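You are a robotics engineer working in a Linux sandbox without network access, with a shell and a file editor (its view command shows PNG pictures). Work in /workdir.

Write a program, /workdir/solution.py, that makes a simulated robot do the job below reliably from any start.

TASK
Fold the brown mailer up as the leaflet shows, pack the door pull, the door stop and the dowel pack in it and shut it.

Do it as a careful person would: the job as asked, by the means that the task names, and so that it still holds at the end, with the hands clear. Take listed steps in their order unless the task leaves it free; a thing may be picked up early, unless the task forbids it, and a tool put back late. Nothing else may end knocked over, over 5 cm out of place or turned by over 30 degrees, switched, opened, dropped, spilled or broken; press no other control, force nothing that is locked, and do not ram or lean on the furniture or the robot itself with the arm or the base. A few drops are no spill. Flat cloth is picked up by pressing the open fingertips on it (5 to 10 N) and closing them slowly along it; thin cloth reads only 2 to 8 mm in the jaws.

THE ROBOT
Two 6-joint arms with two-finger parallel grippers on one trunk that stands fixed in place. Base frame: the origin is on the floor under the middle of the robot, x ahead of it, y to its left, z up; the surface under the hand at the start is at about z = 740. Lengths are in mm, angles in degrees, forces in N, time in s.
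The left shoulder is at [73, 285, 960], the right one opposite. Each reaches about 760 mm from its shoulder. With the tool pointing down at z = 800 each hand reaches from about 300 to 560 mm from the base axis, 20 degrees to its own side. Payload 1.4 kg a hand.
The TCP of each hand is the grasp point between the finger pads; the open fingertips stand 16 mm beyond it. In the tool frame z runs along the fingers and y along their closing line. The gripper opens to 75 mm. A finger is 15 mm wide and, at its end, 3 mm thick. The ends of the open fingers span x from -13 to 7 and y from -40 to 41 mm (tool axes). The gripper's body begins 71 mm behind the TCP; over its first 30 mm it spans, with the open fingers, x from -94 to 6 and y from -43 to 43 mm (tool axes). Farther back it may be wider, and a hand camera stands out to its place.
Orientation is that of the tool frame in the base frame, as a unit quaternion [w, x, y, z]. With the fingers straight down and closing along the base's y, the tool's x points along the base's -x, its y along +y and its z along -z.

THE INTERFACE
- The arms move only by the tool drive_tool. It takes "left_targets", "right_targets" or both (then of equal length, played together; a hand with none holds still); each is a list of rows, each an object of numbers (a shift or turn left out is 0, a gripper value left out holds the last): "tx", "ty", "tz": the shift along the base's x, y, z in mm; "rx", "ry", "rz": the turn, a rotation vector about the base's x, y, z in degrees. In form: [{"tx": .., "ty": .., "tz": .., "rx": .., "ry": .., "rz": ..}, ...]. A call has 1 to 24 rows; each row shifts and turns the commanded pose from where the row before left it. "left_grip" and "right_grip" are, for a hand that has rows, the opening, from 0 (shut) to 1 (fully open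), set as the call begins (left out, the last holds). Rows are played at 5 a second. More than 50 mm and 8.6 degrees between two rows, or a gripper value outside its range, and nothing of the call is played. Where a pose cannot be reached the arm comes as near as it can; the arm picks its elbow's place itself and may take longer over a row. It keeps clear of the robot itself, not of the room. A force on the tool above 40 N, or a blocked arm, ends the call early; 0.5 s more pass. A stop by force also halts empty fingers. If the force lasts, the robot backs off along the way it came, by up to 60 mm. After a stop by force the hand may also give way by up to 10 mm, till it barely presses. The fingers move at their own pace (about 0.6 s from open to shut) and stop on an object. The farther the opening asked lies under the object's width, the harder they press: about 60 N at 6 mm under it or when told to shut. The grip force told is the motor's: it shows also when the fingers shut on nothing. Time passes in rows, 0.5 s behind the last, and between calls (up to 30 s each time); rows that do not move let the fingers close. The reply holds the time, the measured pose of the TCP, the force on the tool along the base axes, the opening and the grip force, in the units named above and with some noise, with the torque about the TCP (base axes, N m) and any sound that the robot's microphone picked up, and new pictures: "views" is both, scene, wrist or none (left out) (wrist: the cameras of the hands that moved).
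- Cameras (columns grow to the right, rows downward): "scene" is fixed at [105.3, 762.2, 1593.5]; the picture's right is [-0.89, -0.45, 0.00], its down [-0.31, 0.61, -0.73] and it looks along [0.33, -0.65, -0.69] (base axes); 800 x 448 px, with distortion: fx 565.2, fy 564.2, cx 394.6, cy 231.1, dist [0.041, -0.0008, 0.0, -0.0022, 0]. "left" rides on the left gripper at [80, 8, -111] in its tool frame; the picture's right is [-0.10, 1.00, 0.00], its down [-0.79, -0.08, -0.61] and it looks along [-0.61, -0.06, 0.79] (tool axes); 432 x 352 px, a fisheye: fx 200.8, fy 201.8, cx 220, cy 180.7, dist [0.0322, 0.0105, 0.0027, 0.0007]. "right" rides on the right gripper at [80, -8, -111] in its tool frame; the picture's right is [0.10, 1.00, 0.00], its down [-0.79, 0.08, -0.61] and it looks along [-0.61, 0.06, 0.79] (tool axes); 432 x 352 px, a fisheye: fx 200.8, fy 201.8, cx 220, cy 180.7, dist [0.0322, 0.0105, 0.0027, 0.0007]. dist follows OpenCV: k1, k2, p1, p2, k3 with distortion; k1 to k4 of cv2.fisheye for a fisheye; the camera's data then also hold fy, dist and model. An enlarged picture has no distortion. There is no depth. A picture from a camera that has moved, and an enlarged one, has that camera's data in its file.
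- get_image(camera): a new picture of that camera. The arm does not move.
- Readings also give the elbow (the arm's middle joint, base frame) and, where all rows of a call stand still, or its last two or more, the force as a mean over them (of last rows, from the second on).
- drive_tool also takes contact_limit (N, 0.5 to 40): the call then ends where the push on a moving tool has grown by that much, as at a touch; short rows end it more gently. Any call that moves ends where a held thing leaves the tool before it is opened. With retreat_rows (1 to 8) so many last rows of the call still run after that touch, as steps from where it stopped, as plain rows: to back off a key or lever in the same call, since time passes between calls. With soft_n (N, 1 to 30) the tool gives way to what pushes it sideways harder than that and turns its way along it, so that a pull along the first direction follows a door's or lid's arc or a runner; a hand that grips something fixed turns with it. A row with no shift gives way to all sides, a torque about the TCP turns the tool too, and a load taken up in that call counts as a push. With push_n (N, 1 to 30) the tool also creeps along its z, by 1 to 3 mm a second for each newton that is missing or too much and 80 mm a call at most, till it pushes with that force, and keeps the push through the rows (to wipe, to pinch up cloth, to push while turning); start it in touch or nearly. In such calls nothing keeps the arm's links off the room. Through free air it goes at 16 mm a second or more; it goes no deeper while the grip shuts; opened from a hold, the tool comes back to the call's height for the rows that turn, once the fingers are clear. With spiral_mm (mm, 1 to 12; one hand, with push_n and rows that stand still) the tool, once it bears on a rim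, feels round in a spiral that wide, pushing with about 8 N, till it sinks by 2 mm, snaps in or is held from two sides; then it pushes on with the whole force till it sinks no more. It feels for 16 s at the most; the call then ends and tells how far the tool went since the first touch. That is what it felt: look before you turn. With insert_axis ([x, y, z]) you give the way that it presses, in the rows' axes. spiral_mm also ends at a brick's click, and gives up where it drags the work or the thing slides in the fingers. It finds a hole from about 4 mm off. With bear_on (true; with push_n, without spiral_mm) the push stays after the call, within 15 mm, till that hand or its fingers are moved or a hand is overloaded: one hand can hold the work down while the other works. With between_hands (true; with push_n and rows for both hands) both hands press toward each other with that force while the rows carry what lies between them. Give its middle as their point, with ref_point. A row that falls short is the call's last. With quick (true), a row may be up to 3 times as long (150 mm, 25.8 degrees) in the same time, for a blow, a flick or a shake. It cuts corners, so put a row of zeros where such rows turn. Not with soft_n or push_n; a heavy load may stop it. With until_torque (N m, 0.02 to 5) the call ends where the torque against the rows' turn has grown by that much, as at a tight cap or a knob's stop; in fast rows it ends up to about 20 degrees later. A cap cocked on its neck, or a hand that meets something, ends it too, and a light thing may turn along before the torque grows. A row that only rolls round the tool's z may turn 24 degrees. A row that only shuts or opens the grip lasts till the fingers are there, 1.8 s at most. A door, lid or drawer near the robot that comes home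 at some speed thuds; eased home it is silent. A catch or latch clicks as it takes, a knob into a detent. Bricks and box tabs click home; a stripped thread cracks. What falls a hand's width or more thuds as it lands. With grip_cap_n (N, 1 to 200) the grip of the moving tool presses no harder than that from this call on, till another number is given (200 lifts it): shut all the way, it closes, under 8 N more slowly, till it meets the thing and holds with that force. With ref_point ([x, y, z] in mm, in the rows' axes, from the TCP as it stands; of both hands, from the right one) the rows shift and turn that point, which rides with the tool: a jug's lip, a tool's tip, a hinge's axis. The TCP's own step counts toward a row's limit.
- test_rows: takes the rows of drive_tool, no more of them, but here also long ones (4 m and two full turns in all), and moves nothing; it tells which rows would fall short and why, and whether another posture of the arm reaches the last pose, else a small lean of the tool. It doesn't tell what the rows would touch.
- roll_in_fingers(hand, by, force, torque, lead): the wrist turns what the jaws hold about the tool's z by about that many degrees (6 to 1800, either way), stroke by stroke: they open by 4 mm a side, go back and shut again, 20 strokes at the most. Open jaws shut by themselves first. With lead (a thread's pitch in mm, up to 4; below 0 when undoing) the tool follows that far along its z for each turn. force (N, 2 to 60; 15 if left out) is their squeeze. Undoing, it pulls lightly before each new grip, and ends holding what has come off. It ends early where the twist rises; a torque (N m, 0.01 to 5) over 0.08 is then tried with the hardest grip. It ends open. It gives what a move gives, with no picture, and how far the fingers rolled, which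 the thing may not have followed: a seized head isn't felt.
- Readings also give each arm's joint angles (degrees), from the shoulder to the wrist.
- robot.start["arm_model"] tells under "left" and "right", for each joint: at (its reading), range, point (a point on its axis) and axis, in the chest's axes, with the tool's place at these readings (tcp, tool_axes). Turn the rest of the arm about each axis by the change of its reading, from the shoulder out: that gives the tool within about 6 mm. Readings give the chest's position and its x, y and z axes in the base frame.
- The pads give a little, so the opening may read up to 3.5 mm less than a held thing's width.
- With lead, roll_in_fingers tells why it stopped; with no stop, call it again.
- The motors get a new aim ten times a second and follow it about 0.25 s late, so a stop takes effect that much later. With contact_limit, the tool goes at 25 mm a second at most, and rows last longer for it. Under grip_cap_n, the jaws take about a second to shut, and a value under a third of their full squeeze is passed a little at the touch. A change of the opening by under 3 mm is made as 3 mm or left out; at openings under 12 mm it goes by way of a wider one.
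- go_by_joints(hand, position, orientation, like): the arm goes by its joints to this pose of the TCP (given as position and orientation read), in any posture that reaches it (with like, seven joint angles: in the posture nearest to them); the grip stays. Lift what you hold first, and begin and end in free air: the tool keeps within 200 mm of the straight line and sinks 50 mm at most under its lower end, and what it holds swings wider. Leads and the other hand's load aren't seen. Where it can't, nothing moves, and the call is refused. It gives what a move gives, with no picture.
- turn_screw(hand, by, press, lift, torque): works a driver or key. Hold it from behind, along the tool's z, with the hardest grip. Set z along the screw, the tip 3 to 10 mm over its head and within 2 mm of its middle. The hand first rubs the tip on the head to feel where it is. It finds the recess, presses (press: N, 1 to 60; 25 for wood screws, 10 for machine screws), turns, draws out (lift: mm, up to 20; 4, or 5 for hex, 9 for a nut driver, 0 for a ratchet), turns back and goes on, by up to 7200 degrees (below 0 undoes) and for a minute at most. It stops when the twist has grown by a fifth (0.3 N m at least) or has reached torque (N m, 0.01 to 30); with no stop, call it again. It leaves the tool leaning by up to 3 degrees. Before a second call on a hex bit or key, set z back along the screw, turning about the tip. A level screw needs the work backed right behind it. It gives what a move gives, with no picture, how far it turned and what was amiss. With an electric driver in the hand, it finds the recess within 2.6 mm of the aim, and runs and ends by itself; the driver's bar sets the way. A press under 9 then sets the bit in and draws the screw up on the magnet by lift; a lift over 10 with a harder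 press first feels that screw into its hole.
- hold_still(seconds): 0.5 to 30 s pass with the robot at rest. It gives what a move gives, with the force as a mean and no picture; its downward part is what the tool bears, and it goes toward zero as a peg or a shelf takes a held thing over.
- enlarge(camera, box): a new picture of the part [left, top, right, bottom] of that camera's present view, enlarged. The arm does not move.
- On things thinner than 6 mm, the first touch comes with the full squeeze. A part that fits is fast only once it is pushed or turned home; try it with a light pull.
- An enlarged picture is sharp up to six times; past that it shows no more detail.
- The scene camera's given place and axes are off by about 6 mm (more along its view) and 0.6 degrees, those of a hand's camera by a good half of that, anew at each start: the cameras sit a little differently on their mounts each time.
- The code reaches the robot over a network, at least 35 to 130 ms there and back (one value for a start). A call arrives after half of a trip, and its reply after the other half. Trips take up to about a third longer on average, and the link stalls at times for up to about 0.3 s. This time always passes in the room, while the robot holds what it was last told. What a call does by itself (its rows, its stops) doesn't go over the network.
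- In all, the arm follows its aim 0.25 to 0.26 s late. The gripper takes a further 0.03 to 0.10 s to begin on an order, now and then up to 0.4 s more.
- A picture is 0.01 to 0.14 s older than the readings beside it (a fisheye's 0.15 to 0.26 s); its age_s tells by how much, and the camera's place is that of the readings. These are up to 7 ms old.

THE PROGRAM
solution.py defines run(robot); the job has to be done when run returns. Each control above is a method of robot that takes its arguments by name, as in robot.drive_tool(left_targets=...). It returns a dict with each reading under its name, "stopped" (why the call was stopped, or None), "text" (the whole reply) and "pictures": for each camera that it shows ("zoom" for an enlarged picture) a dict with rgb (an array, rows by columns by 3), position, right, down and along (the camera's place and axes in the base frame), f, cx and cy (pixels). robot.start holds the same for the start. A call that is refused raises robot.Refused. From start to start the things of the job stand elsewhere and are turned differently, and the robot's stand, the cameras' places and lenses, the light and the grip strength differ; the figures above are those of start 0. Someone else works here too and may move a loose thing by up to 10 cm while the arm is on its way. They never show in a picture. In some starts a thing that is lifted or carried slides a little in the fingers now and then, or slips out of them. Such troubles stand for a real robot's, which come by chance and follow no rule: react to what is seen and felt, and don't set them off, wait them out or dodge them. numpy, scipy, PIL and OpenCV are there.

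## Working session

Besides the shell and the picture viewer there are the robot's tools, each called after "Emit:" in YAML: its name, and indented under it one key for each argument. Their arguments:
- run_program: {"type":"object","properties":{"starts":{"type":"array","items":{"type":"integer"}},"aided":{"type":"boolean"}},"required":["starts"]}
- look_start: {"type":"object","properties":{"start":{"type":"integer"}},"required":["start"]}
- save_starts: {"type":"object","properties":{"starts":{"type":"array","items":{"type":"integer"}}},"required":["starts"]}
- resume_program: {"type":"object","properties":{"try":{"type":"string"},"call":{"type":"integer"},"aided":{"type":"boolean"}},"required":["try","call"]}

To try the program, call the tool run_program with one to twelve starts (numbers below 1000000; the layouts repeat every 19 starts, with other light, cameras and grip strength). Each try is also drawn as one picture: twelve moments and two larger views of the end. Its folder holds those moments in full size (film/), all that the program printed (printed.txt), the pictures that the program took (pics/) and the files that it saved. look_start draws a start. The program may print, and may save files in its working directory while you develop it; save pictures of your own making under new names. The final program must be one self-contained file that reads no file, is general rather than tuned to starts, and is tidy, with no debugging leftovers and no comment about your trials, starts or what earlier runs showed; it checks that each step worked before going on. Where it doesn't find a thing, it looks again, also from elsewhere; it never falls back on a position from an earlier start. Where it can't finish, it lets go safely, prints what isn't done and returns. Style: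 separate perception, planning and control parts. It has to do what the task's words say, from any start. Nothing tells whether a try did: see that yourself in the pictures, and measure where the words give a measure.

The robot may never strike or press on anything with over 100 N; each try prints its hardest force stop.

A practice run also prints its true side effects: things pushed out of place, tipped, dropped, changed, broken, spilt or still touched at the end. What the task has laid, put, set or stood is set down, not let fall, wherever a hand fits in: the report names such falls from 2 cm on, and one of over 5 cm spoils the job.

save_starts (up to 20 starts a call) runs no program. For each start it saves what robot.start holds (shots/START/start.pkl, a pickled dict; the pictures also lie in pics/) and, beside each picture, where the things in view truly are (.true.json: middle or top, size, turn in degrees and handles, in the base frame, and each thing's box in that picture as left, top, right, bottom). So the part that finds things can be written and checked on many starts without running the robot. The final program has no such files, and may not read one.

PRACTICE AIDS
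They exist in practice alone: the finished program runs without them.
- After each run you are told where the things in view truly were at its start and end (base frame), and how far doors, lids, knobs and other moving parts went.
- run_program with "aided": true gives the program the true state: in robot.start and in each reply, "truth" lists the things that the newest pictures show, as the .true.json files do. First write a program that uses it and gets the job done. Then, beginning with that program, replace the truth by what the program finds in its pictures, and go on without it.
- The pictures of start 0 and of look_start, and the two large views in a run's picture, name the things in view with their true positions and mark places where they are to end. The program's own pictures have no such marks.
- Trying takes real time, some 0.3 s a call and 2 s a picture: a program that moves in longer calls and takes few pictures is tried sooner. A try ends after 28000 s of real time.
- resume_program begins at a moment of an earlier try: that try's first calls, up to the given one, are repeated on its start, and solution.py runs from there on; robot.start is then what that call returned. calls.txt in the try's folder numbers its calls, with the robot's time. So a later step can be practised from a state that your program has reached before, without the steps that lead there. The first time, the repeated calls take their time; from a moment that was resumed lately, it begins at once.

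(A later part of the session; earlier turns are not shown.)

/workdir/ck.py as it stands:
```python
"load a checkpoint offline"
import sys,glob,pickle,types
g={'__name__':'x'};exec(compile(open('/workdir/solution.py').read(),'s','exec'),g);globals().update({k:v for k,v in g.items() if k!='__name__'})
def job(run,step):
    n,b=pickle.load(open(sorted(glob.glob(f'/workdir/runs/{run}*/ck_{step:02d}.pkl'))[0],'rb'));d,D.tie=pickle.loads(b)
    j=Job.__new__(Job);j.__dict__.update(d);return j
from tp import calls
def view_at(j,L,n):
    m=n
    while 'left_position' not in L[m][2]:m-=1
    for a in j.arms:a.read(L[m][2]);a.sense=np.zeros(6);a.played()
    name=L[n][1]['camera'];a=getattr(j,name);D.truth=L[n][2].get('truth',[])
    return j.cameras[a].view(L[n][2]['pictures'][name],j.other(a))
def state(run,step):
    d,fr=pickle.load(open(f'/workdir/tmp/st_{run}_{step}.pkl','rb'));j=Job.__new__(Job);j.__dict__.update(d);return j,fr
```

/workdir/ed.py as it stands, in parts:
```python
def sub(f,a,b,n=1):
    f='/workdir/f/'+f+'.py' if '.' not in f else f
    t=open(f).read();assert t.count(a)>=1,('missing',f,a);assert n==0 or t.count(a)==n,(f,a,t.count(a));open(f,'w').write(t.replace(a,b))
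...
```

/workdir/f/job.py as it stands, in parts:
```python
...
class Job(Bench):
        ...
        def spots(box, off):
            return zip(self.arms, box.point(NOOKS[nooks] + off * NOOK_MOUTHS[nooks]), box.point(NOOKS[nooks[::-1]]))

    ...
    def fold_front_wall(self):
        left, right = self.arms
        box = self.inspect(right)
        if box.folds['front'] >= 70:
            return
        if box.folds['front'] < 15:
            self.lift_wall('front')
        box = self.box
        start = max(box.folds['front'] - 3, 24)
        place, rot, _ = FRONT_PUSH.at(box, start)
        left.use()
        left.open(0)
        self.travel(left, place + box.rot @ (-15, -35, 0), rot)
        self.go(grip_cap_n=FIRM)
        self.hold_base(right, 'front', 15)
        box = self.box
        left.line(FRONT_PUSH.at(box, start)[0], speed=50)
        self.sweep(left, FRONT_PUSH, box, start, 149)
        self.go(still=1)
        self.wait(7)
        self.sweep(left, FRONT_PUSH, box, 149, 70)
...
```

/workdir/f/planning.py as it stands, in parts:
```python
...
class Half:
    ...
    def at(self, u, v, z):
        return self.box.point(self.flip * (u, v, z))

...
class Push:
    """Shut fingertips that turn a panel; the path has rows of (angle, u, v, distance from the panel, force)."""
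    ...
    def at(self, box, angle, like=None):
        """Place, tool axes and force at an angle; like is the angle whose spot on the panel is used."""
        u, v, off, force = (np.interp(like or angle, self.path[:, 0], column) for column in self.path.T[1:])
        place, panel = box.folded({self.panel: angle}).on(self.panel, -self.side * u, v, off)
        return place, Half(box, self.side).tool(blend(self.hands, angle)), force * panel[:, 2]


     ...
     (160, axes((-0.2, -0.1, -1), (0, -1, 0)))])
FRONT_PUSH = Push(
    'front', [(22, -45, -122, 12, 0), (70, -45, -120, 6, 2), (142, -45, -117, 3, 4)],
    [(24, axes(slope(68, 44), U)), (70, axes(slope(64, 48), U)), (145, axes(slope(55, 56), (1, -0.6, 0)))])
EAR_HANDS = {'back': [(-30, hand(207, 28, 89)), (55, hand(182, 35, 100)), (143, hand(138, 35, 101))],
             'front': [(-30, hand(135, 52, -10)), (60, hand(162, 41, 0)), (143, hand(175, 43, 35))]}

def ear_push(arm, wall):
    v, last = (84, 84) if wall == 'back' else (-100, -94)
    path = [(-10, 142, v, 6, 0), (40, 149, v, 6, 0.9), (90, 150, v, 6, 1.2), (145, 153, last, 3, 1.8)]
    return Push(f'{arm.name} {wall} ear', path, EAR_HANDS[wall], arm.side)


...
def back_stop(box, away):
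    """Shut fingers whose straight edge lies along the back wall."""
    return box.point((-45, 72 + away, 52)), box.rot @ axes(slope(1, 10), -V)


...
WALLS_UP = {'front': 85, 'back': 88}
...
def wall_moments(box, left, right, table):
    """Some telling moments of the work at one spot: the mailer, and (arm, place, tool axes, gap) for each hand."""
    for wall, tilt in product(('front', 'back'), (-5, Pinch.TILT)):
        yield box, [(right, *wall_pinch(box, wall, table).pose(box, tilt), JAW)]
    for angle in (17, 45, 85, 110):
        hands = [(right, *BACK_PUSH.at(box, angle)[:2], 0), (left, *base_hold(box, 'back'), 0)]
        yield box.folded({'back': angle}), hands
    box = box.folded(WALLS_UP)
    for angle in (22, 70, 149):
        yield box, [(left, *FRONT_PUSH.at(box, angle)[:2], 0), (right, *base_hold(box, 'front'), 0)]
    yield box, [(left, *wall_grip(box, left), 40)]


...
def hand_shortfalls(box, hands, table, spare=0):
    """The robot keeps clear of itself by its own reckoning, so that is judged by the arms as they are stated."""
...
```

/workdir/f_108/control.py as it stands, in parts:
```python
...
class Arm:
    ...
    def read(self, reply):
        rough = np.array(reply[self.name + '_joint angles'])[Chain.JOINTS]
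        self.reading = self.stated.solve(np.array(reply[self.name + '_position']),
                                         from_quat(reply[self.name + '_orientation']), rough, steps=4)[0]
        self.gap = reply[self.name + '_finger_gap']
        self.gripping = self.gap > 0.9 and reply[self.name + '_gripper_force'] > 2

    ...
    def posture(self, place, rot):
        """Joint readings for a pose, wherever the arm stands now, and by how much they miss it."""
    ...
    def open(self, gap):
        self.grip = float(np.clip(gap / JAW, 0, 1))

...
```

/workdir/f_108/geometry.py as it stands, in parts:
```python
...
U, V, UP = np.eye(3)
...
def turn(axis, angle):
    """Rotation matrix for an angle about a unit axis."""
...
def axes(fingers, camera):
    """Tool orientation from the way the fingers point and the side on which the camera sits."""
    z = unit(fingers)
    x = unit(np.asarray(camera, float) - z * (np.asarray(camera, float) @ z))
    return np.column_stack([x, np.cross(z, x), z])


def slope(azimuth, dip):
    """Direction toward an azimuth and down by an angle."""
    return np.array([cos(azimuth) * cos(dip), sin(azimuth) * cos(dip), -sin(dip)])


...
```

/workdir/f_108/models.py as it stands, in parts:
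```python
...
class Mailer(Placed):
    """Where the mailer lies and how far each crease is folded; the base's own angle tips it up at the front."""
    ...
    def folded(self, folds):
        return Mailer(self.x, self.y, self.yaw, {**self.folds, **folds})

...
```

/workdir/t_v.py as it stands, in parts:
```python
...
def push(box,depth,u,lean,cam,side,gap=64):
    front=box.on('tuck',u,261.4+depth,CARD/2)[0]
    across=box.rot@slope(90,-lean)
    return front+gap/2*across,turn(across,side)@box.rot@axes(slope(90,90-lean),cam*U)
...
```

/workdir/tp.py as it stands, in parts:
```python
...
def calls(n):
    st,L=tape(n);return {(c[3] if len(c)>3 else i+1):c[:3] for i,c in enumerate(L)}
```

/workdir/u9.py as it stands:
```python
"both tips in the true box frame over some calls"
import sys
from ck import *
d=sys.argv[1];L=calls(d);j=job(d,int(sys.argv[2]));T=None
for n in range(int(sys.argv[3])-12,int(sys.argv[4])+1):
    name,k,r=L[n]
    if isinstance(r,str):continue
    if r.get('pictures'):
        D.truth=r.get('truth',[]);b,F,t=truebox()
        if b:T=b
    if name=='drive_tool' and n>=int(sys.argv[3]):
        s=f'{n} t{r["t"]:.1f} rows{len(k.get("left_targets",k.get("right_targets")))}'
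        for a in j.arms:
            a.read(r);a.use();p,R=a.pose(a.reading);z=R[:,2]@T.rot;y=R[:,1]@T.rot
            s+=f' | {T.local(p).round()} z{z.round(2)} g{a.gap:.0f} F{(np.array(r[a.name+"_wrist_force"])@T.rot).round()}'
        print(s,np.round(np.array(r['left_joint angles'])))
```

```bash
cd /workdir; sed -n '/^def hand_shortfalls/,/^def wall_moments/p' f/planning.py; grep -h "spots walls" runs/108_*/dbg.txt | cut -c1-40; python3 mk.py; cat > v1.py <<'E'
from ck import *
j=job('108_start44',9);l,r=j.arms
for yaw in (-138,-130,-122):
  print('yaw',yaw)
  for y in (-60,-40,-20):
    s=f'{y:4d}'
    for x in (360,375,390,405,420,435):
        b=Mailer(x,y,yaw).folded(WALLS_UP)
        p,R,_=FRONT_PUSH.at(b,26)
        m=[l.posture(p+b.rot@(-15,-35,0),R)[1]]+[l.posture(*FRONT_PUSH.at(b,a)[:2])[1] for a in (26,70,149)]
        b=Mailer(x,y,yaw)
        tot=[max(hand_shortfalls(bb,h,j.table)) for bb,h in wall_moments(b,l,r,j.table)]
        s+=' | '+' '.join(f'{k:2.0f}' for k in m)+f' max{max(tot):3.0f}@{np.argmax(tot):<2d}'
    print(s)
b=j.box;p,R,_=FRONT_PUSH.at(b,24);print(l.posture(p+b.rot@(-15,-35,0),R),l.chain.range.T)
for t in (0,-10,-20,-30):
  for d in (0,8):print(t,d,[round(l.posture(FRONT_PUSH.at(b,a)[0]+o*(b.rot@(-15,-35,0)),turn(UP,t)@turn(b.rot@U,-d)@FRONT_PUSH.at(b,a)[1])[1]) for a,o in ((24,1),(24,0),(70,0),(149,0))])
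E
python3 v1.py
```

```text
def hand_shortfalls(box, hands, table, spare=0):
    """The robot keeps clear of itself by its own reckoning, so that is judged by the arms as they are stated."""
    bodies, card = [], (box.cloud()[::2], 0)
    for arm, place, rot, gap in hands:
        q, miss = arm.posture(place, rot)
        points, sizes = arm.spheres(q, gap)
        bodies.append(arm.spheres(q, gap, arm.stated))
        yield 2 * miss + 2 * lack(5.5, arm.margin(q))
        yield lack(20, headroom(table, points) - sizes) + lack(18 + spare, shelf_distance(bodies[-1][0]) - sizes)
        yield lack(15, table.inset(points[points[:, 2] < TABLE + 9]))
        yield lack(-8, spacing((points[-5:], sizes[-5:]), card))
    if len(bodies) == 2:
        yield lack(12 + 2 * spare, spacing(*bodies))


def shortfalls(moments, table):
    """By how much, in millimetres and degrees, the moments lack reach, support or distance from other things."""
    moments = list(moments)
    for box in dict.fromkeys(box for box, _ in moments):
        yield from mailer_shortfalls(box, table)
    for box, hands in moments:
        yield from hand_shortfalls(box, hands, table)


def choose_spot(moments, nominal, table):
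    """The pose of the mailer, near a nominal one, at which the moments fall least short."""
    offsets = np.array(list(product(range(-90, 91, 15), range(-135, 136, 15), (0, -6, 6, -12, 12))))
    strays = np.linalg.norm(offsets * [1, 1, 3], axis=1) / 12
    least, best = np.inf, None
    for i in np.argsort(strays):
        box, cost = Mailer(*(nominal + offsets[i])), strays[i]
        if cost >= least:
            break
        for shortfall in shortfalls(moments(box), table):
            cost += shortfall
            if cost >= least:
                break
        else:
            least, best = cost, box
    return best


def fetching_grip(box, goal, arms, table):
    """The arm and the grip on the front wall with which the mailer is best taken to a goal."""
    def cost(option):
        arm, way = option
        moments = [(state, [(arm, *wall_grip(state, arm, way), 40)]) for state in (box, box.toward(goal, 0.5), goal)]
        return sum(sum(hand_shortfalls(*moment, table)) for moment in moments) + abs(way[0]) / 50

    return min(product(arms, product((-55, -30, 30, 55), (-38, -20, 0, 20, 38), (1, -1))), key=cost)


def ground_covered(moments):
    """The points at which the mailer or a hand comes low enough to meet something that lies on the table."""
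    for box, hands in moments:
        yield box.cloud()[box.cloud()[:, 2] < TABLE + 35]
        for arm, place, rot, gap in hands:
            points, sizes = arm.spheres(arm.posture(place, rot)[0], gap)
            yield points[points[:, 2] - sizes < TABLE + 30]


MAILER_NEAREST = 112


class Layout:
    """The spots on the table at which each part of the work is done, and the ground that the work needs."""

    def __init__(self, table, left, right):
        stages = {'walls': ((400, -40, -130), partial(wall_moments, left=left, right=right, table=table)),
                  'handover': ((522, 15, -86), partial(handover_moments, left=left, right=right)),
                  'tuck': ((577, -186, -64), partial(tuck_moments, left=left, right=right))}
        for arm, holder in ((left, right), (right, left)):
            stages[f'{arm.name} back ear'] = ((425, 0, -90 + 16 * arm.side),
                                              partial(ear_moments, arm=arm, holder=holder, wall='back'))
            stages[f'{arm.name} side'] = ((440, -20 * arm.side, -90 - 2 * arm.side),
                                          partial(side_moments, arm=arm, holder=holder))
        stages['right side'] = (stages['right side'][0], lambda box: [*side_moments(box, right, left),
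                                                                      *wing_moments(box, left, right)])
        self.spots = {name: choose_spot(moments, nominal, table) for name, (nominal, moments) in stages.items()}
        self.ground = np.vstack([points for name, (_, moments) in stages.items()
                                 for points in ground_covered(moments(self.spots[name]))])


NOOKS = np.array([(s * u, v, 0) for s in (1, -1) for u, v in ((170, -70), (170, 70), (122, 141), (99, 260))])
NOOK_PANELS = [list(PANELS).index(name) for name in ('front', 'back', 'lid', 'lid') * 2]
NOOK_MOUTHS = np.array([slope(90 + s * (a - 90), 0) for s in (1, -1) for a in (-45, 45, 14, 48)])
NOOK_PAIRS = np.array([(i, j) for i, j in permutations(range(len(NOOKS)), 2)
                       if min(NOOK_MOUTHS[[i, j]] @ unit(NOOKS[i] - NOOKS[j]) * [1, -1]) > cos(40)])
BLANK_MIDDLE = np.array([0, 48, 0])


def nook_margins(box, tracks, arms, table):
    """For pairs of nooks in the blank's rim that face each other, how well fingertips can stand in them."""
    lifted = box.carried(NOOK_PANELS, NOOKS)[:, 2] > TABLE + 12
    ground = np.minimum(table.inset(tracks) - 10, table.clearance(tracks) - 55) - 500 * lifted
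    left, right = (np.min([ground, 235 - np.abs(np.linalg.norm(tracks - arm.base, axis=-1) - 430),
                           tracks[..., 0] - 205], 0)[:, nooks] for arm, nooks in zip(arms, NOOK_PAIRS.T))
    return np.min([left, right, tracks[:, NOOK_PAIRS[:, 0], 1] - tracks[:, NOOK_PAIRS[:, 1], 1] - 40], 0)


def slide_path(start, goal, arms, table):
    """States of the flat blank, a small step apart, on its best way to a goal; it may be turned at a third place."""
    def path(corners):
        steps = [np.linspace(a, b, 2 + int(max(np.linalg.norm((b - a)[:2]) / 12, abs((b - a)[2]) / 2.5)))[1:]
                 for a, b in zip(corners, corners[1:]) if np.abs(b - a).max() > 1]
        return np.vstack([corners[:1], *steps])

    def cost(states):
        def tracks(points):
            c, s, (u, v, _) = cos(states[:, 2:]), sin(states[:, 2:]), (points - BLANK_MIDDLE).T
            return np.stack([states[:, :1] + c * u - s * v, states[:, 1:2] + s * u + c * v, TABLE + 0 * c * u], -1)

        rim = tracks(RIM_POINT[BLANK_RIM][::4])
        margins = nook_margins(start, tracks(NOOKS + 10 * NOOK_MOUTHS), arms, table)
        lacks = [25 - table.clearance(rim).min(1), MAILER_NEAREST + 10 - rim[..., 0].min(1),
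                 15 - minimum_filter1d(margins, 3, 0).max(1)]
        return len(states) + np.maximum(lacks, 0).sum()

    first, last = (box.point(BLANK_MIDDLE)[:2] for box in (start, goal))
    spin = wrap(goal.yaw - start.yaw)
    ways = []
    for end in start.yaw + np.array([spin, spin - 360 * np.sign(spin)][:1 + (abs(spin) > 130)]):
        ways.append([(*first, start.yaw), (*last, end)])
        for middle in product(range(390, 571, 20), range(-200, 151, 35)):
            ways += [[(*first, start.yaw), (*middle, start.yaw), (*middle, end), (*last, end)],
                     [(*first, start.yaw), (*middle, (start.yaw + end) / 2), (*last, end)]]
    best = min((path(np.array(way)) for way in ways), key=cost)
    return [start.at(*(np.array([x, y, 0]) - turn(UP, yaw) @ BLANK_MIDDLE)[:2], yaw) for x, y, yaw in best]


def pressing(arm, place):
    """Tool axes for shut fingertips on the table: far off they lean out, near the robot the camera turns aside."""
    out = (place - arm.base)[:2]
    azimuth = np.interp(place[0], [250, 330], [-90 * arm.side if out[1] * arm.side < 0 else heading(out), heading(out)])
    return leaning(azimuth, np.interp(np.linalg.norm(out), [270, 430, 665], [0, 12, 46]))


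def plan_stroke(path, arms, table):
    """A nook for each hand, and the first part of a path along which the fingertips in them can take the blank."""
    tracks = np.array([box.point(NOOKS + 10 * NOOK_MOUTHS) for box in path])
    margins, strokes = nook_margins(path[0], tracks, arms, table), []
    for slack, (nooks, margin) in product((0, 35), zip(NOOK_PAIRS, margins.T)):
        def fails(k):
            hands = [(arm, place, pressing(arm, place), 0) for arm, place in zip(arms, tracks[k, nooks])]
            return max(hand_shortfalls(path[k], hands, table, spare=15)) > 5

        count = np.argmin([*(margin > -slack), False])
        count = next(filter(fails, range(0, count, 5)), count)
        while count and fails(count - 1):
            count -= 1
        if count >= min(4, len(path)):
            strokes.append((count + min(margin[:count].mean(), 60) / 20 - 10 * slack, list(nooks), path[:count]))
    return strokes and max(strokes, key=lambda stroke: stroke[0])[1:]


def viewpoints(arm, target, distance, things, beside, facing=None):
    """Free hand poses from which the camera faces a target: first the steep ones, or low ones that face some way."""
    direct = heading(target - arm.base)
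    wish = (68, direct) if facing is None else (20, facing)
    ways = product((68, 58, 46, 34, 22), direct + arm.side * np.array([0, 30, -30, 60, -60]))
    for dip, azimuth in sorted(ways, key=lambda way: abs(way[0] - wish[0]) + abs(wrap(way[1] - wish[1])) / 2):
        rot = leaning(azimuth, 71 - dip)
        place = target - distance * slope(azimuth, dip) + rot @ (-80, 0, 111 + FINGERTIP)
        q, miss = arm.posture(place, rot)
        if miss < 0.5 and arm.margin(q) > 3 and arm.room(q, things, beside) > 25:
            yield place, rot


def calibration_poses(arm, target, count, seed):
    """Varied hand poses from which the camera faces a target."""
    spread, poses = np.random.default_rng(seed), []
    for _ in range(600):
        azimuth = heading(target - arm.base)
        rot = from_rotvec([*spread.uniform(-32, 32, 2), 0]) @ leaning(azimuth, 8, spread.uniform(-95, 95))
        place = target + [*spread.uniform(-40, 40, 2), 0] - rot @ unit([-0.35, 0, 1]) * spread.uniform(240, 380)
        place = place + rot @ (-80, 0, 111 + FINGERTIP)
        if 290 < place[0] < 490 and -70 < place[1] * arm.side < 300 and place[2] > TABLE + 100:
            q, miss = arm.posture(place, rot)
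            if miss < 0.5 and arm.margin(q) > 8:
                poses.append((q[5], place, rot))
        if len(poses) == count:
            break
    return [pose[1:] for pose in sorted(poses, key=lambda pose: pose[0])]


def survey_poses(arm):
    """Hand poses from which the camera sees its side of the table."""
    return [(np.array([x, y * arm.side, 1020.0]), leaning(azimuth * arm.side, tilt, -roll * arm.side))
            for x, y, azimuth, tilt, roll in
            ((330, 180, -20, 12, -85), (400, 150, -15, 28, 0), (390, 400, 15, 28, 0), (310, 430, 25, 12, 85))]


def ware_grip(ware, end, tilt, lean=0, gap=0):
    """Fingers across a ware; the hand tilts toward one of its ends, which lifts the fingers' backs, and may lean."""
    along = end * slope(ware.yaw + ware.twist, 0)
    rot = turn(along, lean) @ axes(-UP * cos(tilt) - along * sin(tilt), along)
    height = 3.5 + 6.5 * sin(tilt) + gap / 2 * abs(sin(lean))
    return ware.point(ware.grip + height * UP) - along * (6 * sin(tilt) - 2), rot


def ware_release(ware, end, tilt, lean):
    """The grip on a ware that is rolled about its length, so that just its lowest edge is on the floor."""
    place, rot = ware_grip(ware, end, tilt)
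    roll = turn(end * slope(ware.yaw + ware.twist, 0), lean)
    lowest = ((ware.point(ware.corners) - place) @ roll.T + place)[..., 2].min()
    return place + (ware.origin[2] - lowest) * UP, roll @ rot


def opening(ware, lean):
    return min(JAW, ware.width + (30 if abs(lean) < 10 else 18))


def packed(ware, box, stop_side):
    """The ways in which a ware may lie in the box: the pull in front, behind it the stop and the pack end to end."""
    sides = (1, -1) if stop_side is None else (stop_side,)
    slots = {'door pull': [(0, -22, 0), (0, -22, 180)] if ware.lie % 2 else [(0, -31.5, 180)],
             'door stop': [(39 * side, 15, 90 + 111 * side) for side in sides],
             'dowel pack': [(-45 * side, 31, direction) for side in sides for direction in (0, 180)]}
    for u, v, direction in slots[ware.name]:
        yaw = box.yaw + direction - ware.twist
        yield ware.at(*(box.point((u, v, 0)) - turn(UP, yaw) @ ware.grip)[:2], yaw, TABLE + CARD)


def off_flaps(ware, box):
    """The shift that a packed ware needs to leave room along the walls for the wings and the tuck."""
    u, v, _ = box.local(ware.point(ware.corners)).reshape(-1, 3).T
    outmost = u[np.abs(u).argmax()]
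    across = (85 * np.sign(outmost) - outmost) * (abs(outmost) > 94.5)
    return box.rot @ [across, (-38 - v.min()) * (v.min() < -47), 0]


def reaching_in(arm, places, things):
    """Tool axes with which the fingertips get best at some places in the open box."""
    def strain(rot):
        return sum(5 * miss + lack(8, arm.margin(q)) + lack(15, arm.room(q, things, beyond=22, gap=8))
                   for q, miss in (arm.posture(place, rot) for place in places))

    return min((leaning(azimuth, 15, roll) for azimuth in range(-90, 91, 45) for roll in (0, 90, -90)), key=strain)


def parked(ware, arm, ground, others, table):
    """Ways in which a ware may lie handy for an arm and off the ground that the work needs, each with its cost."""
    ground, others, found = cKDTree(ground[:, :2]), cKDTree(others[:, :2]), []
    for radius, azimuth, askew in product(range(280, 461, 30), range(0, 80, 5), range(-150, 181, 30)):
        azimuth *= arm.side
        goal = ware.at(*(arm.base + radius * slope(azimuth, 0))[:2], azimuth + askew + 90 + 90 * arm.side)
        cloud = goal.cloud()[::2]
        off_ground = ground.query(cloud[:, :2])[0]
        cost = 4 * (lack(25, off_ground) + lack(40, others.query(cloud[:, :2])[0]) + lack(20, table.inset(cloud))
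                    + lack(20, table.elbow_room(cloud)))
        cost += lack(60, off_ground) / 3 + np.linalg.norm(goal.origin - ware.origin) / 20
        found.append((cost + 6 * (60 < abs(askew) < 120) + 12 * (abs(askew) >= 120 and ware.grip.any()), goal))
    return found


def drawn_in(ware, arm, others):
    """A shift along the table that brings a far ware within easy reach without meeting anything, or None."""
    others, cloud = cKDTree(others[:, :2]), ware.cloud()[:, :2]
    for reach, swerve in product((480, 520), (0, 15, -15, 30, -30)):
        way = slope(heading(arm.base - ware.origin) + swerve, 0)
        shift = way * (np.linalg.norm(ware.origin - arm.base) - reach) / cos(1.15 * swerve)
        if shift @ way > 15 and all(others.query(cloud + f * shift[:2])[0].min() > 12 for f in (0.3, 0.6, 1)):
            return shift
    return None


def least_of(options, known, further, bound):
    """The option whose known and further costs are least, if they are under a bound, and their sum."""
    best = None
    for option in sorted(options, key=known)[:40]:
        if known(option) >= bound:
            break
        total = known(option) + further(option)
        if total < bound:
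            bound, best = total, option
    return bound, best


class Transfer:
    """The best way for an arm to take a ware and to set it down in one of some poses, each given with its cost."""

    def __init__(self, arm, ware, goals, things, put_leans=(0,)):
        def strain(pose, gap):
            q, miss = arm.posture(*pose)
            return 5 * miss + 2 * lack(8, arm.margin(q)) + 2 * lack(2, arm.room(q, things, beyond=22, gap=gap))

        def inward(goal):
            """How far the fingers would point back toward the robot, which the wrist allows only a little."""
            return max(0, tilt * end * slope(goal.yaw + goal.twist, 0) @ unit(goal.origin - arm.base) - 10)

        self.cost = np.inf
        leans = (0, 7, -7) if ware.width > 30 else (0, 8, -8, 16, -16, 24, -24)
        for end, tilt in product((1, -1), (18, 10, 28, 38)):
            taking, lean = least_of(
                leans, lambda lean: abs(lean) / 2 + abs(tilt - 18) / 4,
                lambda lean: strain(ware_grip(ware, end, tilt, lean, opening(ware, lean)), opening(ware, lean)),
                self.cost)
            total, way = least_of(
                product([(cost + inward(goal), goal) for cost, goal in goals], put_leans),
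                lambda way: taking + way[0][0] + abs(way[1]) / 3,
                lambda way: strain(ware_release(way[0][1], end, tilt, way[1]), ware.width + 6), self.cost)
            if way is not None:
                (_, self.goal), self.put_lean = way
                self.cost, self.taking, self.end, self.tilt, self.lean = total, taking, end, tilt, lean
[70] spots walls(400,-85,-136) handover(
[70] spots walls(400,-40,-130) handover(
[70] spots walls(400,-40,-130) handover(
[70] spots walls(400,-40,-130) handover(
[70] spots walls(400,-40,-130) handover(
[70] spots walls(385,-85,-130) handover(
[70] spots walls(385,-40,-130) handover(
[70] spots walls(385,-40,-130) handover(
[70] spots walls(415,-145,-142) handover
[70] spots walls(430,-55,-136) handover(
[70] spots walls(385,-40,-130) handover(
[70] spots walls(475,-85,-142) handover(
yaw -138
 -60 |  0  0  0  0 max 33@3  |  0  0  0  0 max 18@3  |  0  0  0  0 max  9@11 |  0  0  0  0 max 12@11 |  0  0  0  0 max 18@11 |  0  0  0  0 max 23@11
 -40 |  0  0  0  0 max 34@3  |  0  0  0  0 max 19@3  |  0  0  0  0 max 21@11 |  0  0  0  0 max 26@11 |  0  0  0  0 max 31@11 |  0  0  0  0 max 36@11
 -20 |  0  0  0  0 max 35@3  |  0  0  0  0 max 29@11 |  0  0  0  0 max 35@11 |  0  0  0  0 max 40@11 |  0  0  0  0 max 45@11 |  0  0  0  0 max 49@11
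yaw -130
 -60 |  9  0  0  0 max 23@8  |  0  0  0  0 max  8@8  |  0  0  0  0 max  0@9  |  0  0  0  0 max  7@1  |  0  0  0  0 max 20@1  |  0  0  0  0 max 33@1 
 -40 | 11  0  0  0 max 23@8  |  1  0  0  0 max  8@8  |  0  0  0  0 max  0@3  |  0  0  0  0 max  7@1  |  0  0  0  0 max 19@1  |  0  0  0  0 max 33@1 
 -20 | 11  0  0  0 max 24@8  |  2  0  0  0 max  9@8  |  0  0  0  0 max  0@4  |  0  0  0  0 max  7@1  |  0  0  0  0 max 20@1  |  0  0  0  0 max 34@1 
yaw -122
 -60 | 33  9  0  0 max 33@8  | 23  0  0  0 max 26@8  | 13  0  0  0 max 23@1  |  3  0  0  0 max 37@1  |  0  0  0  0 max 50@1  |  0  0  0  0 max 64@1 
 -40 | 38 16  0  0 max 44@8  | 28  6  0  0 max 24@8  | 18  0  0  0 max 24@1  |  7  0  0  0 max 37@1  |  0  0  0  0 max 51@1  |  0  0  0  0 max 65@1 
 -20 | 40 21  0  0 max 55@8  | 30 11  0  0 max 34@8  | 20  1  0  0 max 25@1  | 10  0  0  0 max 39@1  |  0  0  0  0 max 52@1  |  0  0  0  0 max 66@1 
(array([ 13. ,  29.8, 158. , -36.3,  58.6,  67.8]), np.float64(21.65346345222469)) [[-148.  -88.    2.  -88.    2. -118.]
 [ 173.  118.  158.   88.  178.  118.]]
0 0 [22, 3, 0, 0]
0 8 [6, 0, 0, 0]
-10 0 [2, 0, 0, 0]
-10 8 [0, 0, 0, 0]
-20 0 [0, 0, 0, 0]
-20 8 [0, 0, 0, 0]
-30 0 [0, 0, 0, 0]
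-30 8 [0, 0, 0, 0]
```

```bash
cd /workdir; python3 - <<'E'
from ed import *
sub('f/planning.py','''FRONT_PUSH = Push(
    'front', [(22, -45, -122, 12, 0), (70, -45, -120, 6, 2), (142, -45, -117, 3, 4)],
    [(24, axes(slope(68, 44), U)), (70, axes(slope(64, 48), U)), (145, axes(slope(55, 56), (1, -0.6, 0)))])
''','''FRONT_ENTRY = np.array([-15, -35, 0])
''')
sub('f/planning.py','''def ear_push(arm, wall):''','''def front_push(swing=0):
    return Push('front', [(22, -45, -122, 12, 0), (70, -45, -120, 6, 2), (142, -45, -117, 3, 4)],
                [(24, turn(UP, -swing) @ axes(slope(68, 44), U)), (70, turn(UP, -swing / 2) @ axes(slope(64, 48), U)),
                 (145, axes(slope(55, 56), (1, -0.6, 0)))])


def reachable_front_push(box, arm):
    """The push on the front wall with the hand swung round as far as it takes to reach behind that wall."""
    def strain(swing):
        place, rot, _ = front_push(swing).at(box, 24)
        return arm.posture(place + box.rot @ FRONT_ENTRY, rot)[1] + swing / 3

    return front_push(min((0, 10, 20, 30), key=strain))


def ear_push(arm, wall):''')
sub('f/planning.py','*FRONT_PUSH.at(box, angle)','*front_push().at(box, angle)')
sub('f/job.py','''        start = max(box.folds['front'] - 3, 24)
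        place, rot, _ = FRONT_PUSH.at(box, start)''','''        push, start = reachable_front_push(box, left), max(box.folds['front'] - 3, 24)
        place, rot, _ = push.at(box, start)''')
sub('f/job.py','box.rot @ (-15, -35, 0)','box.rot @ FRONT_ENTRY')
import re
t=open('f/job.py').read().replace('FRONT_PUSH','push');open('f/job.py','w').write(t)
E
sh g.sh 108_start31 19 175 | grep -v "true d" | head -48; sed -n '/def close_box/,$p' f/job.py
```

```text
[548] == 19 shut the lid  t=1283 cpu=109
[551] see lid/117 q 0.95 455 7 -87 d [-1.2  0.2] -0.7 
[556] see lid/166 q 0.87 457 6 -87 d [0.3 1.6] -0.8 
[568] see q 0.97 534 19 -85 d [-1.2  3.8] -0.5 lid=41(39) Rw=93(88) Lw=90(89)
[606] see q 0.98 586 -191 -67 d [-1.2  3.2] 0.2 lid=49(47) tuck=52(55)
[609] see q 0.97 586 -193 -66 d [0.4 4.1] -0.2 lid=49(47) tuck=51(55)
[613] STOP stopped in row 4 (left hand): the arm was blocked (hand on something outside); the commanded pose is now the measured one []
[613] SETBACK a move was cut short ['close_box:2814', 'insert_tuck:2939', 'new:3040', 'go:1280', 'play:1297']
[613]  l tip [-50.5  66.   25.6] err [0. 0. 0.] [0. 0. 0.] gap 0.0
[613]  r tip [-54.7 -18.1 131.5] err [0. 0. 0.] [0. 0. 0.] gap 64.4
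[614]  TRUE 582 -195 -66.1 tilt 1 back=90 front=90 Li=91 Lo=90 Lt=88 Lw=88 lid=48 Ri=90 Rt=89 Rw=88 tuck=101
[625] see lid/69 tuck/19 q 0.92 598 -187 -67 d [-0.   0.4] -0.2 lid=51(52) tuck=61(58)
[628] see lid/187 tuck/94 q 0.99 601 -189 -67 d [2.  2.2] 0.1 lid=52(52) tuck=59(58)
[628] SETBACK the left arm cannot reach there ['close_box:2814', 'insert_tuck:2927', 'approach:2156', 'travel:1321']
[628]  l tip [-156.9    9.2  179.1] err [2.3 0.6 0.4] [ 0.3 -0.3  0.1] gap 0.0
[628]  r tip [-49.6 -61.8 186. ] err [ 1.3 -0.  -0.6] [0.2 0.4 0. ] gap 64.2
[629]  TRUE 598 -188 -67.1 tilt 0 back=90 front=90 Lo=90 Lt=88 Lw=88 lid=52 Ro=90 Rt=89 Rw=88 tuck=58
[637] see lid/74 tuck/20 q 0.91 599 -187 -67 d [-0.   0.8] -0.4 lid=52(52) tuck=60(58)
[640] see lid/183 tuck/97 q 0.97 601 -189 -67 d [2.  2.1] -0.0 lid=52(52) tuck=58(58)
[640] SETBACK the left arm cannot reach there ['close_box:2814', 'insert_tuck:2927', 'approach:2156', 'travel:1321']
[640]  l tip [-157.1   19.6  179.6] err [ 0.1 -0.6  2.3] [ 0.4 -0.1 -0. ] gap 0.0
[640]  r tip [-51.  -61.3 185.1] err [ 0.   0.6 -1.6] [0.  0.4 0. ] gap 64.2
[641]  TRUE 598 -188 -67.1 tilt 0 back=90 front=90 Lo=90 Lt=88 Lw=88 lid=52 Ro=90 Rt=89 Rw=88 tuck=58
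[649] see lid/74 tuck/16 q 0.94 598 -187 -68 d [0.  0.5] -0.4 lid=52(52) tuck=60(58)
[652] see lid/188 tuck/97 q 0.98 600 -188 -67 d [1.7 1.9] -0.0 lid=52(52) tuck=58(58)
[652] SETBACK the left arm cannot reach there ['close_box:2814', 'insert_tuck:2927', 'approach:2156', 'travel:1321']
[652]  l tip [-154.4   22.6  179.8] err [2.5 2.4 2.5] [ 0.5 -0.3 -0. ] gap 0.0
[652]  r tip [-49.1 -62.1 185.1] err [ 1.7 -0.2 -1.7] [ 0.1  0.4 -0.2] gap 64.2
[653]  TRUE 598 -188 -67.1 tilt 0 back=90 front=90 Lo=90 Lt=88 Lw=88 lid=52 Ro=90 Rt=89 Rw=88 tuck=58
[653] cut short
    def close_box(self):
        self.expect()
        box = self.inspect_lid()
        if wings_outside(box):
            self.bring_back('right side', 30)
            self.fold_wings()
        if box.folds['tuck'] < 25:
            self.carry_by_tuck()
        if not tuck_inside(self.box):
            if not ready_to_insert(self.box, self.layout.spots['tuck']):
                self.crease_tuck()
            self.insert_tuck()
        self.press_lid()

    def inspect_lid(self):
        """Look at the box from its side, since from the front an open lid has much the outline of a shut one."""
        if not self.views:
            self.rest(self.right)
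        return self.inspect(self.left, 'lid', facing=self.box.yaw)

    def leave_wing(self, arm):
        self.release(arm, 22, 0)
        arm.shift(5 * UP, 27, speed=80)
        arm.shift(Half(self.box, arm.side).way(70, 0, 30), 30,
                  rot=turn(self.box.rot @ U, -12) @ arm.planned()[1], speed=80)
        self.go()

    def fold_wings(self):
        """Fold both wings and lower the lid till they are inside; the left hand keeps hold of its wing."""
        left, right = self.arms
        box, wings = self.box, {arm: f'{arm.name} wing' for arm in self.arms}
        for arm in (right, left):
            self.approach(arm, *wing_grip(box, arm), 32)
            self.go()
        box = self.glance(left)
        for arm in self.arms:
            arm.line(*wing_grip(box, arm), speed=60)
        self.go(still=1)
        self.nip(self.arms, 20)
        self.lead(wings, box.folded(wings_at(96, box.folds['lid'])), 16, ease=False)
        self.go(still=2)
        self.lead(wings, box.folded(wings_at(96, 39)), 10, ease=False)
        self.go(still=2)
        for arm in self.arms:
            arm.shift(4 * UP, rows=3)
        self.lead(wings, self.layout.spots['handover'].folded({**box.folds, **wings_at(90, 40)}), 16)
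        for arm in self.arms:
            arm.shift(-4 * UP, force=-2.5 * UP, rows=3)
        self.go(still=3)
        left.brace()
        self.go()
        self.leave_wing(right)
        self.doubt({'lid': 10})

    def carry_by_tuck(self):
        """Take the lid by the end of its tuck, and turn the box so that the left hand can get at the tuck's side."""
        left, right = self.arms
        self.approach(right, *tuck_end_grip(self.box), 34, 45)
        box = self.glance(right)
        right.line(*tuck_end_grip(box), speed=60)
        self.go(still=1)
        self.nip([right], 20)
        if left.gripping:
            self.leave_wing(left)
        self.lead({right: 'tuck'}, box.folded({'lid': 62, 'tuck': 0}), 8)
        self.go(still=3)
        self.lead({right: 'tuck'}, self.layout.spots['tuck'].folded({**box.folds, 'lid': 79, 'tuck': 0}), 20)
        self.go(still=3)
        self.locked.update(WINGS)

    def crease_tuck(self):
        """Fold the tuck by its side against a fingertip on the lid, so that it stays half folded."""
        left, right = self.arms
        box = self.box
        self.approach(left, *tuck_side_grip(box), 30, 45)
        if right.gripping:
            place = riding(tuck_side_grip(box), right.planned()[::-1], right.pose()[::-1])[0]
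        else:
            box = self.glance(left)
            place = tuck_side_grip(box)[0]
        left.line(place - 45 * left.planned()[1][:, 2])
        self.settle(left)
        left.line(place, speed=50)
        self.go(still=2)
        self.nip([left], FIRM)
        if right.gripping:
            self.release(right, 22, 36)
            self.go()
        left.line(*tuck_side_grip(box), rows=2)
        spot = self.layout.spots['tuck'].folded(box.folds)
        if box.apart(spot) > 12:
            self.lead({left: 'tuck'}, spot, 4 + int(box.apart(spot) / 6))
            self.go(still=2)
            box = spot
        place, rot, into = lid_touch(box, -15, 36, 2)
        self.approach(right, place, rot, 0, 40)
        right.line(place + 8 * UP, speed=60)
        right.line(place, speed=20)
        right.line(force=3 * into, rows=3)
        self.go(still=1)
        for i, (lid, tuck, pull, hold) in enumerate(through(crease_path(box), 9), 1):
            state = box.folded({'lid': lid, 'tuck': tuck})
            place, rot, into = lid_touch(state, -15, 36, 2)
            right.line(place, rot, hold * into)
            left.line(*tuck_side_grip(state), -pull * into, spin=60)
            if i % 3 == 0:
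                self.go(still=1)
                left.stiffen()
        self.wait(6)
        eased_off = {'lid': 43, 'tuck': 62}
        left.relax()
        left.line(*tuck_side_grip(box.folded(eased_off)), spin=40)
        right.relax()
        right.shift(back=60, speed=80)
        self.go()
        self.release(left, 12, 50)
        self.go()
        self.expect(eased_off, 15)

    def insert_tuck(self):
        """With the left hand as a stop behind the box, push the tuck round till it clears the front wall, and down."""
        left, right = self.arms
        self.approach(right, *tuck_push(self.box, 52)[:2], STRADDLE, 45)
        box = self.glance(right)
        self.approach(left, *back_stop(box, 18), 0, 0)
        left.line(*back_stop(box, -2), speed=30)
        self.go(still=1)
        self.expect(shift=6)
        box = self.glance(right)
        right.line(*tuck_push(box, 52)[:2], speed=60)
        self.go()
        for i, (lid, tuck, depth, push, weight) in enumerate(through(insert_path(box), 6), 1):
            place, rot, way = tuck_push(box.folded({'lid': lid, 'tuck': tuck}), depth)
            right.row(place, rot, push * way - weight * UP)
            left.line(force=box.rot @ (0, -push, 0))
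            if i % 3 == 0:
                self.go(still=1)
                for arm in self.arms:
                    arm.stiffen()
        for _ in range(4):
            if right.pose()[0][2] > right.planned()[0][2] + 2:
                right.line(rows=2)
                self.go(still=2)
                right.stiffen()
        for arm in self.arms:
            arm.relax()
        self.go()
        right.open(JAW)
        right.shift(box.rot @ (0, -6, 3), rows=2)
        right.shift(back=85, speed=80)
        left.line(*back_stop(box, 15), speed=60)
        left.shift(back=90)
        self.expect({'lid': 68, 'tuck': 98}, 25)
        self.glance(right)

    def press_lid(self):
        right, box = self.right, self.inspect_lid()
        require(tuck_inside(box), 'the tuck did not go in')
        start = min(box.folds['lid'] - 6, 70)
        self.travel(right, *lid_touch(box.folded({'lid': start}), 0, 100, 20)[:2])
        for lid in np.linspace(start, 91, 7):
            right.line(lid_touch(box.folded({'lid': lid}), 0, 100, 1.5)[0], force=-3 * UP, speed=40)
        right.line(force=-9 * UP, rows=3)
        self.go(still=3)
        short = right.pose()[0][2] - right.planned()[0][2]
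        right.relax()
        right.shift(70 * UP, speed=60)
        self.go()
        self.expect({'lid': 90, 'tuck': 90}, 30)
        require(short < 6, 'the lid does not go down')
        require(self.inspect_lid().folds['lid'] > 83, 'the lid did not stay shut')


def run(robot):
    job = Job(robot)
    steps = job.steps()
    for i, (what, step, panels) in enumerate(steps):
        trouble = job.attempt(step, panels)
        if trouble:
            print(f'Stopped, because {trouble}. Not done: ' + '; '.join(what for what, _, _ in steps[i:]) + '.')
            return
    job.recover([])
    print('The mailer is folded, packed and shut.')
```

```bash
cd /workdir; python3 mk.py; sed -i "s/print(s,np.round.*/print(s,np.round(np.array(r['left_joint angles'])),'STOP' if r['stopped'] else '')/" u9.py; python3 u9.py 108_start31 19 607 614; sh g.sh 108_start48 19 150 | grep -v "true d" | head -30; sed -n '/^def back_stop/,/^def /p;/^def tuck_moments/,/^def /p' f/planning.py | grep -v "^$"; python3 pv.py 108_start31 2 1 614 609
```

```text
607 t1424.3 rows22 | [-52.  70.  25.] z[ 1.   0.  -0.2] g0 F[ 2.  3. -2.] | [-57. -54. 204.] z[-0.1  0.2 -1. ] g64 F[0. 4. 0.] [ 22. 100.   0.  24. -17.  49.  77.] 
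610 t1427.5 rows5 | [-50.  71.  25.] z[ 1.  -0.  -0.2] g0 F[-1.  1. -1.] | [-57. -42. 158.] z[-0.1  0.2 -1. ] g64 F[ 1. -1.  1.] [ 22. 101.   0.  23. -17.  49.  77.] 
611 t1428.9 rows4 | [-50.  70.  25.] z[ 1.  -0.  -0.2] g0 F[-1.  0. -1.] | [-56. -36. 146.] z[-0.1  0.2 -1. ] g64 F[-0. -6.  0.] [ 22. 101.   0.  23. -17.  49.  77.] 
612 t1430.6 rows6 | [-50.  67.  24.] z[ 1.  -0.  -0.2] g0 F[ 3.  5. 10.] | [-55. -26. 135.] z[-0.1  0.2 -1. ] g64 F[-1. -7.  1.] [ 22. 104.   0.  18. -16.  48.  79.] 
613 t1432.5 rows4 | [-50.  70.  26.] z[ 1.  -0.  -0.2] g0 F[-0.  1.  1.] | [-54. -14. 131.] z[-0.1  0.2 -1. ] g64 F[ 0. -1.  2.] [ 22. 104.   0.  18. -15.  48.  79.] STOP
[530] == 19 shut the lid  t=1218 cpu=115
[533] see lid/110 q 0.94 439 22 -88 d [-0.1 -0.7] -0.1 
[538] see lid/170 q 0.94 441 21 -88 d [0.5 1. ] -0.5 
[550] see q 0.96 527 10 -87 d [-0.9  1.2] 1.0 lid=40(37) Rw=93(88) Lw=89(91)
[587] see q 0.92 593 -164 -70 d [-1.5  1.4] 0.9 lid=52(50) tuck=34(45)
[587] SETBACK the left arm cannot reach there ['close_box:2814', 'insert_tuck:2927', 'approach:2156', 'travel:1321']
[587]  l tip [-124.3  -60.4  159.1] err [-1.6  0.4 -2.4] [-0.3 -0.   0.2] gap 12.4
[587]  r tip [-36.5 -51.  203.5] err [ 1.4  2.8 -5.5] [-0.1  0.1 -0.1] gap 63.6
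[588]  TRUE 592 -166 -70.7 tilt 0 back=91 front=90 Li=89 Lo=90 Lt=90 Lw=88 lid=50 Ri=89 Rt=90 Rw=88 tuck=45
[597] see lid/70 tuck/30 q 0.94 593 -168 -71 d [1.8 0.5] -0.5 lid=52(50) tuck=40(45)
[600] see lid/170 tuck/40 q 0.89 592 -166 -71 d [-0.3  0.2] -0.4 lid=51(50) tuck=44(45)
[620] see q 0.96 599 -164 -64 d [-1.5  0.4] 0.2 lid=51(48) tuck=43(50)
[623] see q 1.00 599 -165 -63 d [-0.5  0.8] -0.2 lid=51(48) tuck=42(50)
[631] ins TRUE 599 -166 -61.7 tilt 0 back=90 front=90 Li=89 Lo=90 Lt=90 Lw=89 lid=57 Ri=89 Ro=90 Rt=90 Rw=89 tuck=121
[631]     A [-59.8 -39.3  91.8] B [-58.5  22.9 106.9] err [-2.1  0.2 -5.5] K [ -0.  -40.6 142.4] tip [ -0.  -43.3  75.9] L [-46.4  72.   47.8]
[633] ins TRUE 599 -166 -61.7 tilt 0 back=90 front=90 Li=89 Lo=90 Lt=90 Lw=89 lid=58 Ri=89 Ro=90 Rt=90 Rw=89 tuck=122
[633]     A [-60.1 -39.2  88. ] B [-58.9  22.7 104.5] err [-2.4  3.8  1.2] K [ -0.  -42.2 139.9] tip [ -0.  -42.1  73.3] L [-45.8  72.1  48.1]
[635] ins TRUE 599 -166 -61.7 tilt 0 back=90 front=90 Li=89 Lo=90 Lt=90 Lw=89 lid=61 Ri=89 Ro=90 Rt=90 Rw=89 tuck=124
[635]     A [-59.9 -38.   82.8] B [-58.9  23.6 100.1] err [-2.2  7.6  6.8] K [ -0.  -45.1 135. ] tip [ -0.  -39.2  68.7] L [-45.9  71.9  48.5]
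[637] ins TRUE 599 -166 -61.7 tilt 0 back=90 front=90 Li=89 Lo=90 Lt=90 Lw=89 lid=61 Ri=89 Ro=90 Rt=90 Rw=89 tuck=124
[637]     A [-58.8 -38.7  81.7] B [-57.7  22.8  99.4] err [-1.1  6.8  5.9] K [  0.  -45.5 134.2] tip [  0.  -39.1  67.9] L [-45.9  71.9  48.5]
[639] ins TRUE 599 -166 -61.7 tilt 0 back=90 front=90 Li=89 Lo=90 Lt=90 Lw=89 lid=61 Ri=89 Ro=90 Rt=90 Rw=89 tuck=124
[639]     A [-58.5 -39.2  81.4] B [-57.3  22.4  98.9] err [-0.8  6.4  5.5] K [  0.  -45.5 134.2] tip [  0.  -39.1  67.9] L [-45.7  72.   48.8]
[641] ins TRUE 598 -166 -61.7 tilt 0 back=90 front=90 Li=89 Lo=90 Lt=90 Lw=89 lid=61 Ri=89 Ro=90 Rt=90 Rw=89 tuck=124
[641]     A [-57.7 -38.8  81.3] B [-56.8  22.8  98.6] err [-0.6  5.9  5.3] K [ -0.  -45.7 134. ] tip [ -0.  -39.2  67.8] L [-45.   72.6  49.2]
[643] ins TRUE 595 -168 -62.7 tilt 0 back=91 front=90 Li=89 Lo=90 Lt=90 Lw=89 lid=61 Ri=89 Ro=90 Rt=90 Rw=89 tuck=124
[643]     A [-57.7 -40.5  81.8] B [-57.8  21.4  98.1] err [-0.9  1.8  5.3] K [  0.  -46.2 133.7] tip [  0.  -39.8  67.4] L [-45.3  72.1  51. ]
[645] ins TRUE 595 -168 -62.7 tilt 0 back=91 front=90 Li=89 Lo=90 Lt=90 Lw=89 lid=61 Ri=89 Ro=90 Rt=90 Rw=89 tuck=124
[645]     A [-56.8 -39.5  82.8] B [-56.6  22.3  99.4] err [0.2 2.7 6.4] K [  0.  -46.2 133.7] tip [  0.  -39.8  67.4] L [-44.9  74.6  53. ]
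[647] see lid/51 tuck/42 q 0.94 600 -166 -62 d [-3.6  1.6] 0.5 lid=63(60) tuck=105(106)
def back_stop(box, away):
    """Shut fingers whose straight edge lies along the back wall."""
    return box.point((-45, 72 + away, 52)), box.rot @ axes(slope(1, 10), -V)
def wings_outside(box):
def tuck_moments(box, left, right):
    box = box.folded({**OPEN_BOX, **wings_at(90, 79)})
    place, rot = tuck_side_grip(box)
    for back in (40, 0):
        yield box, [(left, place - back * rot[:, 2], rot, 3), (right, *tuck_end_grip(box), 3)]
    for lid, tuck, _, _ in CREASE_PATH[::2]:
        state = box.folded({'lid': lid, 'tuck': tuck})
        yield state, [(left, *tuck_side_grip(state), 3), (right, *lid_touch(state, -15, 36, 2)[:2], 0)]
    yield state, [(left, *back_stop(state, 18), 0), (right, *tuck_push(state, 45)[:2], STRADDLE)]
def lack(need, have):
```

View /workdir/tmp/m.png

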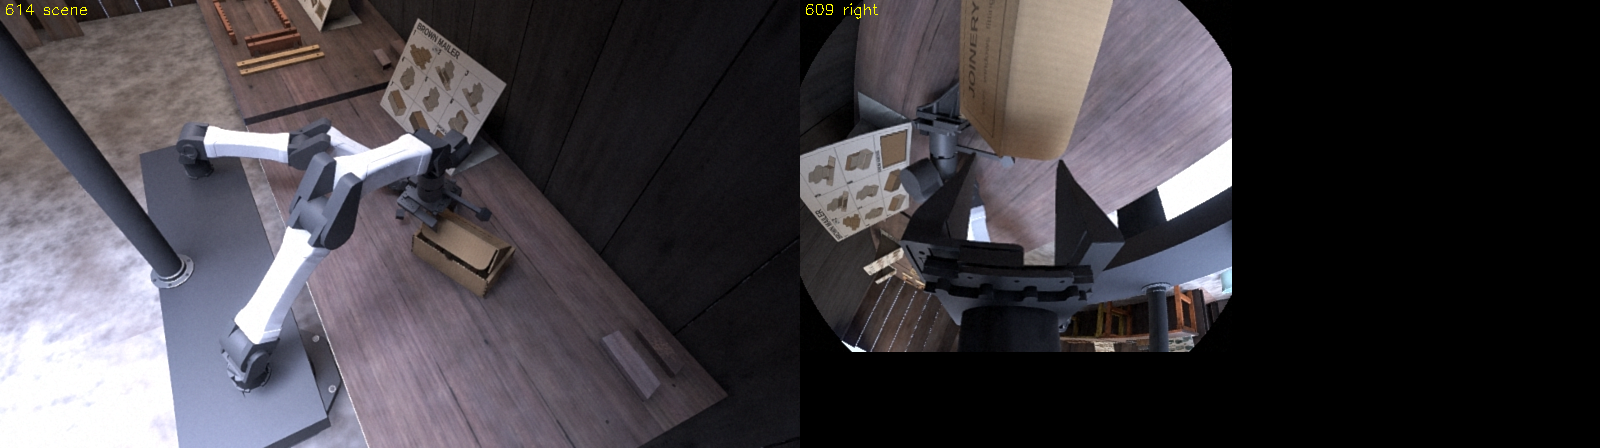

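```bash
cd /workdir; cat > v2.py <<'E'
from ck import *
j=job('108_start31',19);l,r=j.arms;L=calls('108_start31')
print({k:(round(b.x),round(b.y),round(b.yaw)) for k,b in j.layout.spots.items()})
for n in range(604,614):
    if L[n][0]=='drive_tool':print(n,list(L[n][1]),[x for x in L[n][2]['text'].split('\n') if 'reach' in x or 'note' in x.lower()][:2])
    else:print(n,L[n][0])
for b in (Mailer(577,-186,-64),Mailer(586,-191,-67),Mailer(599,-166,-62),Mailer(593,-164,-70),Mailer(601,-189,-67)):
    print(b.x,b.y,b.yaw,[ (np.round(q),round(m,1)) for q,m in (l.posture(*back_stop(b,a)) for a in (18,-2))])
E
python3 v2.py; grep -h "spots walls" runs/108_*/dbg.txt | grep -o "tuck([^)]*)" | tr '\n' ' '; sed -n '/    def solve/,/^class\|^def /p' f/models.py | head -30; sed -n '/def approach/,/def lead/p' f/bench.py
```

```text
{'walls': (400, -40, -130), 'handover': (522, 15, -86), 'tuck': (577, -186, -64), 'left back ear': (425, 0, -74), 'left side': (440, -20, -92), 'right back ear': (425, 0, -106), 'right side': (455, 5, -88)}
604 ['left_targets'] []
605 ['right_targets', 'right_grip'] []
606 get_image
607 ['left_targets', 'left_grip'] []
608 hold_still
609 get_image
610 ['right_targets'] []
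611 ['left_targets', 'right_targets'] []
612 ['left_targets', 'right_targets'] []
613 ['left_targets', 'right_targets'] []
577 -186 -64 [(array([ 21.,  92.,  37., -26.,  51.,  78.]), np.float64(0.0)), (array([ 23.,  87.,  48., -32.,  53.,  78.]), np.float64(0.0))]
586 -191 -67 [(array([ 21., 104.,  13., -12.,  50.,  77.]), np.float64(8.7)), (array([ 22.,  98.,  25., -19.,  49.,  77.]), np.float64(0.0))]
599 -166 -62 [(array([ 19.,  94.,  32., -23.,  51.,  78.]), np.float64(0.0)), (array([ 20.,  89.,  45., -30.,  52.,  78.]), np.float64(0.0))]
593 -164 -70 [(array([ 18., 103.,  13., -11.,  46.,  75.]), np.float64(16.4)), (array([ 19., 104.,  13., -11.,  44.,  76.]), np.float64(4.5))]
601 -189 -67 [(array([ 21., 103.,  13., -12.,  51.,  77.]), np.float64(19.1)), (array([ 22., 104.,  13., -12.,  50.,  77.]), np.float64(8.0))]
tuck(577,-186,-64) tuck(577,-186,-64) tuck(577,-186,-64) tuck(577,-186,-64) tuck(577,-171,-64) tuck(577,-201,-64) tuck(577,-186,-64) tuck(592,-186,-64) tuck(592,-171,-64) tuck(577,-186,-64) tuck(592,-171,-64) tuck(577,-186,-64)     def approach(self, arm, place, rot, gap, distance=55):
        """Queue the way to a spot so far behind a pose, along the fingers, or less far if that is out of reach."""
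        arm.use()
        arm.open(gap)
        spots = [place - part * distance * rot[:, 2] for part in (1, 0.8, 0.6)]
        self.travel(arm, min(spots, key=lambda spot: max(3, arm.posture(spot, rot)[1])), rot)

    def nip(self, arms, squeeze):
        """Shut the fingers on card, and make sure that it is between them."""
        for arm in arms:
            arm.open(0)
        self.go(still=5, grip_cap_n=squeeze)
        require(all(0.9 < arm.gap < 6 for arm in arms), 'the fingers missed the card')

    def release(self, arm, gap, back):
        """Let go of a panel and draw the fingers off it."""
        arm.relax(2)
        self.go()
        arm.open(gap)
        self.go(still=2)
        arm.shift(back=back)

    def lead(self, grips, goal, rows, ease=True):
```

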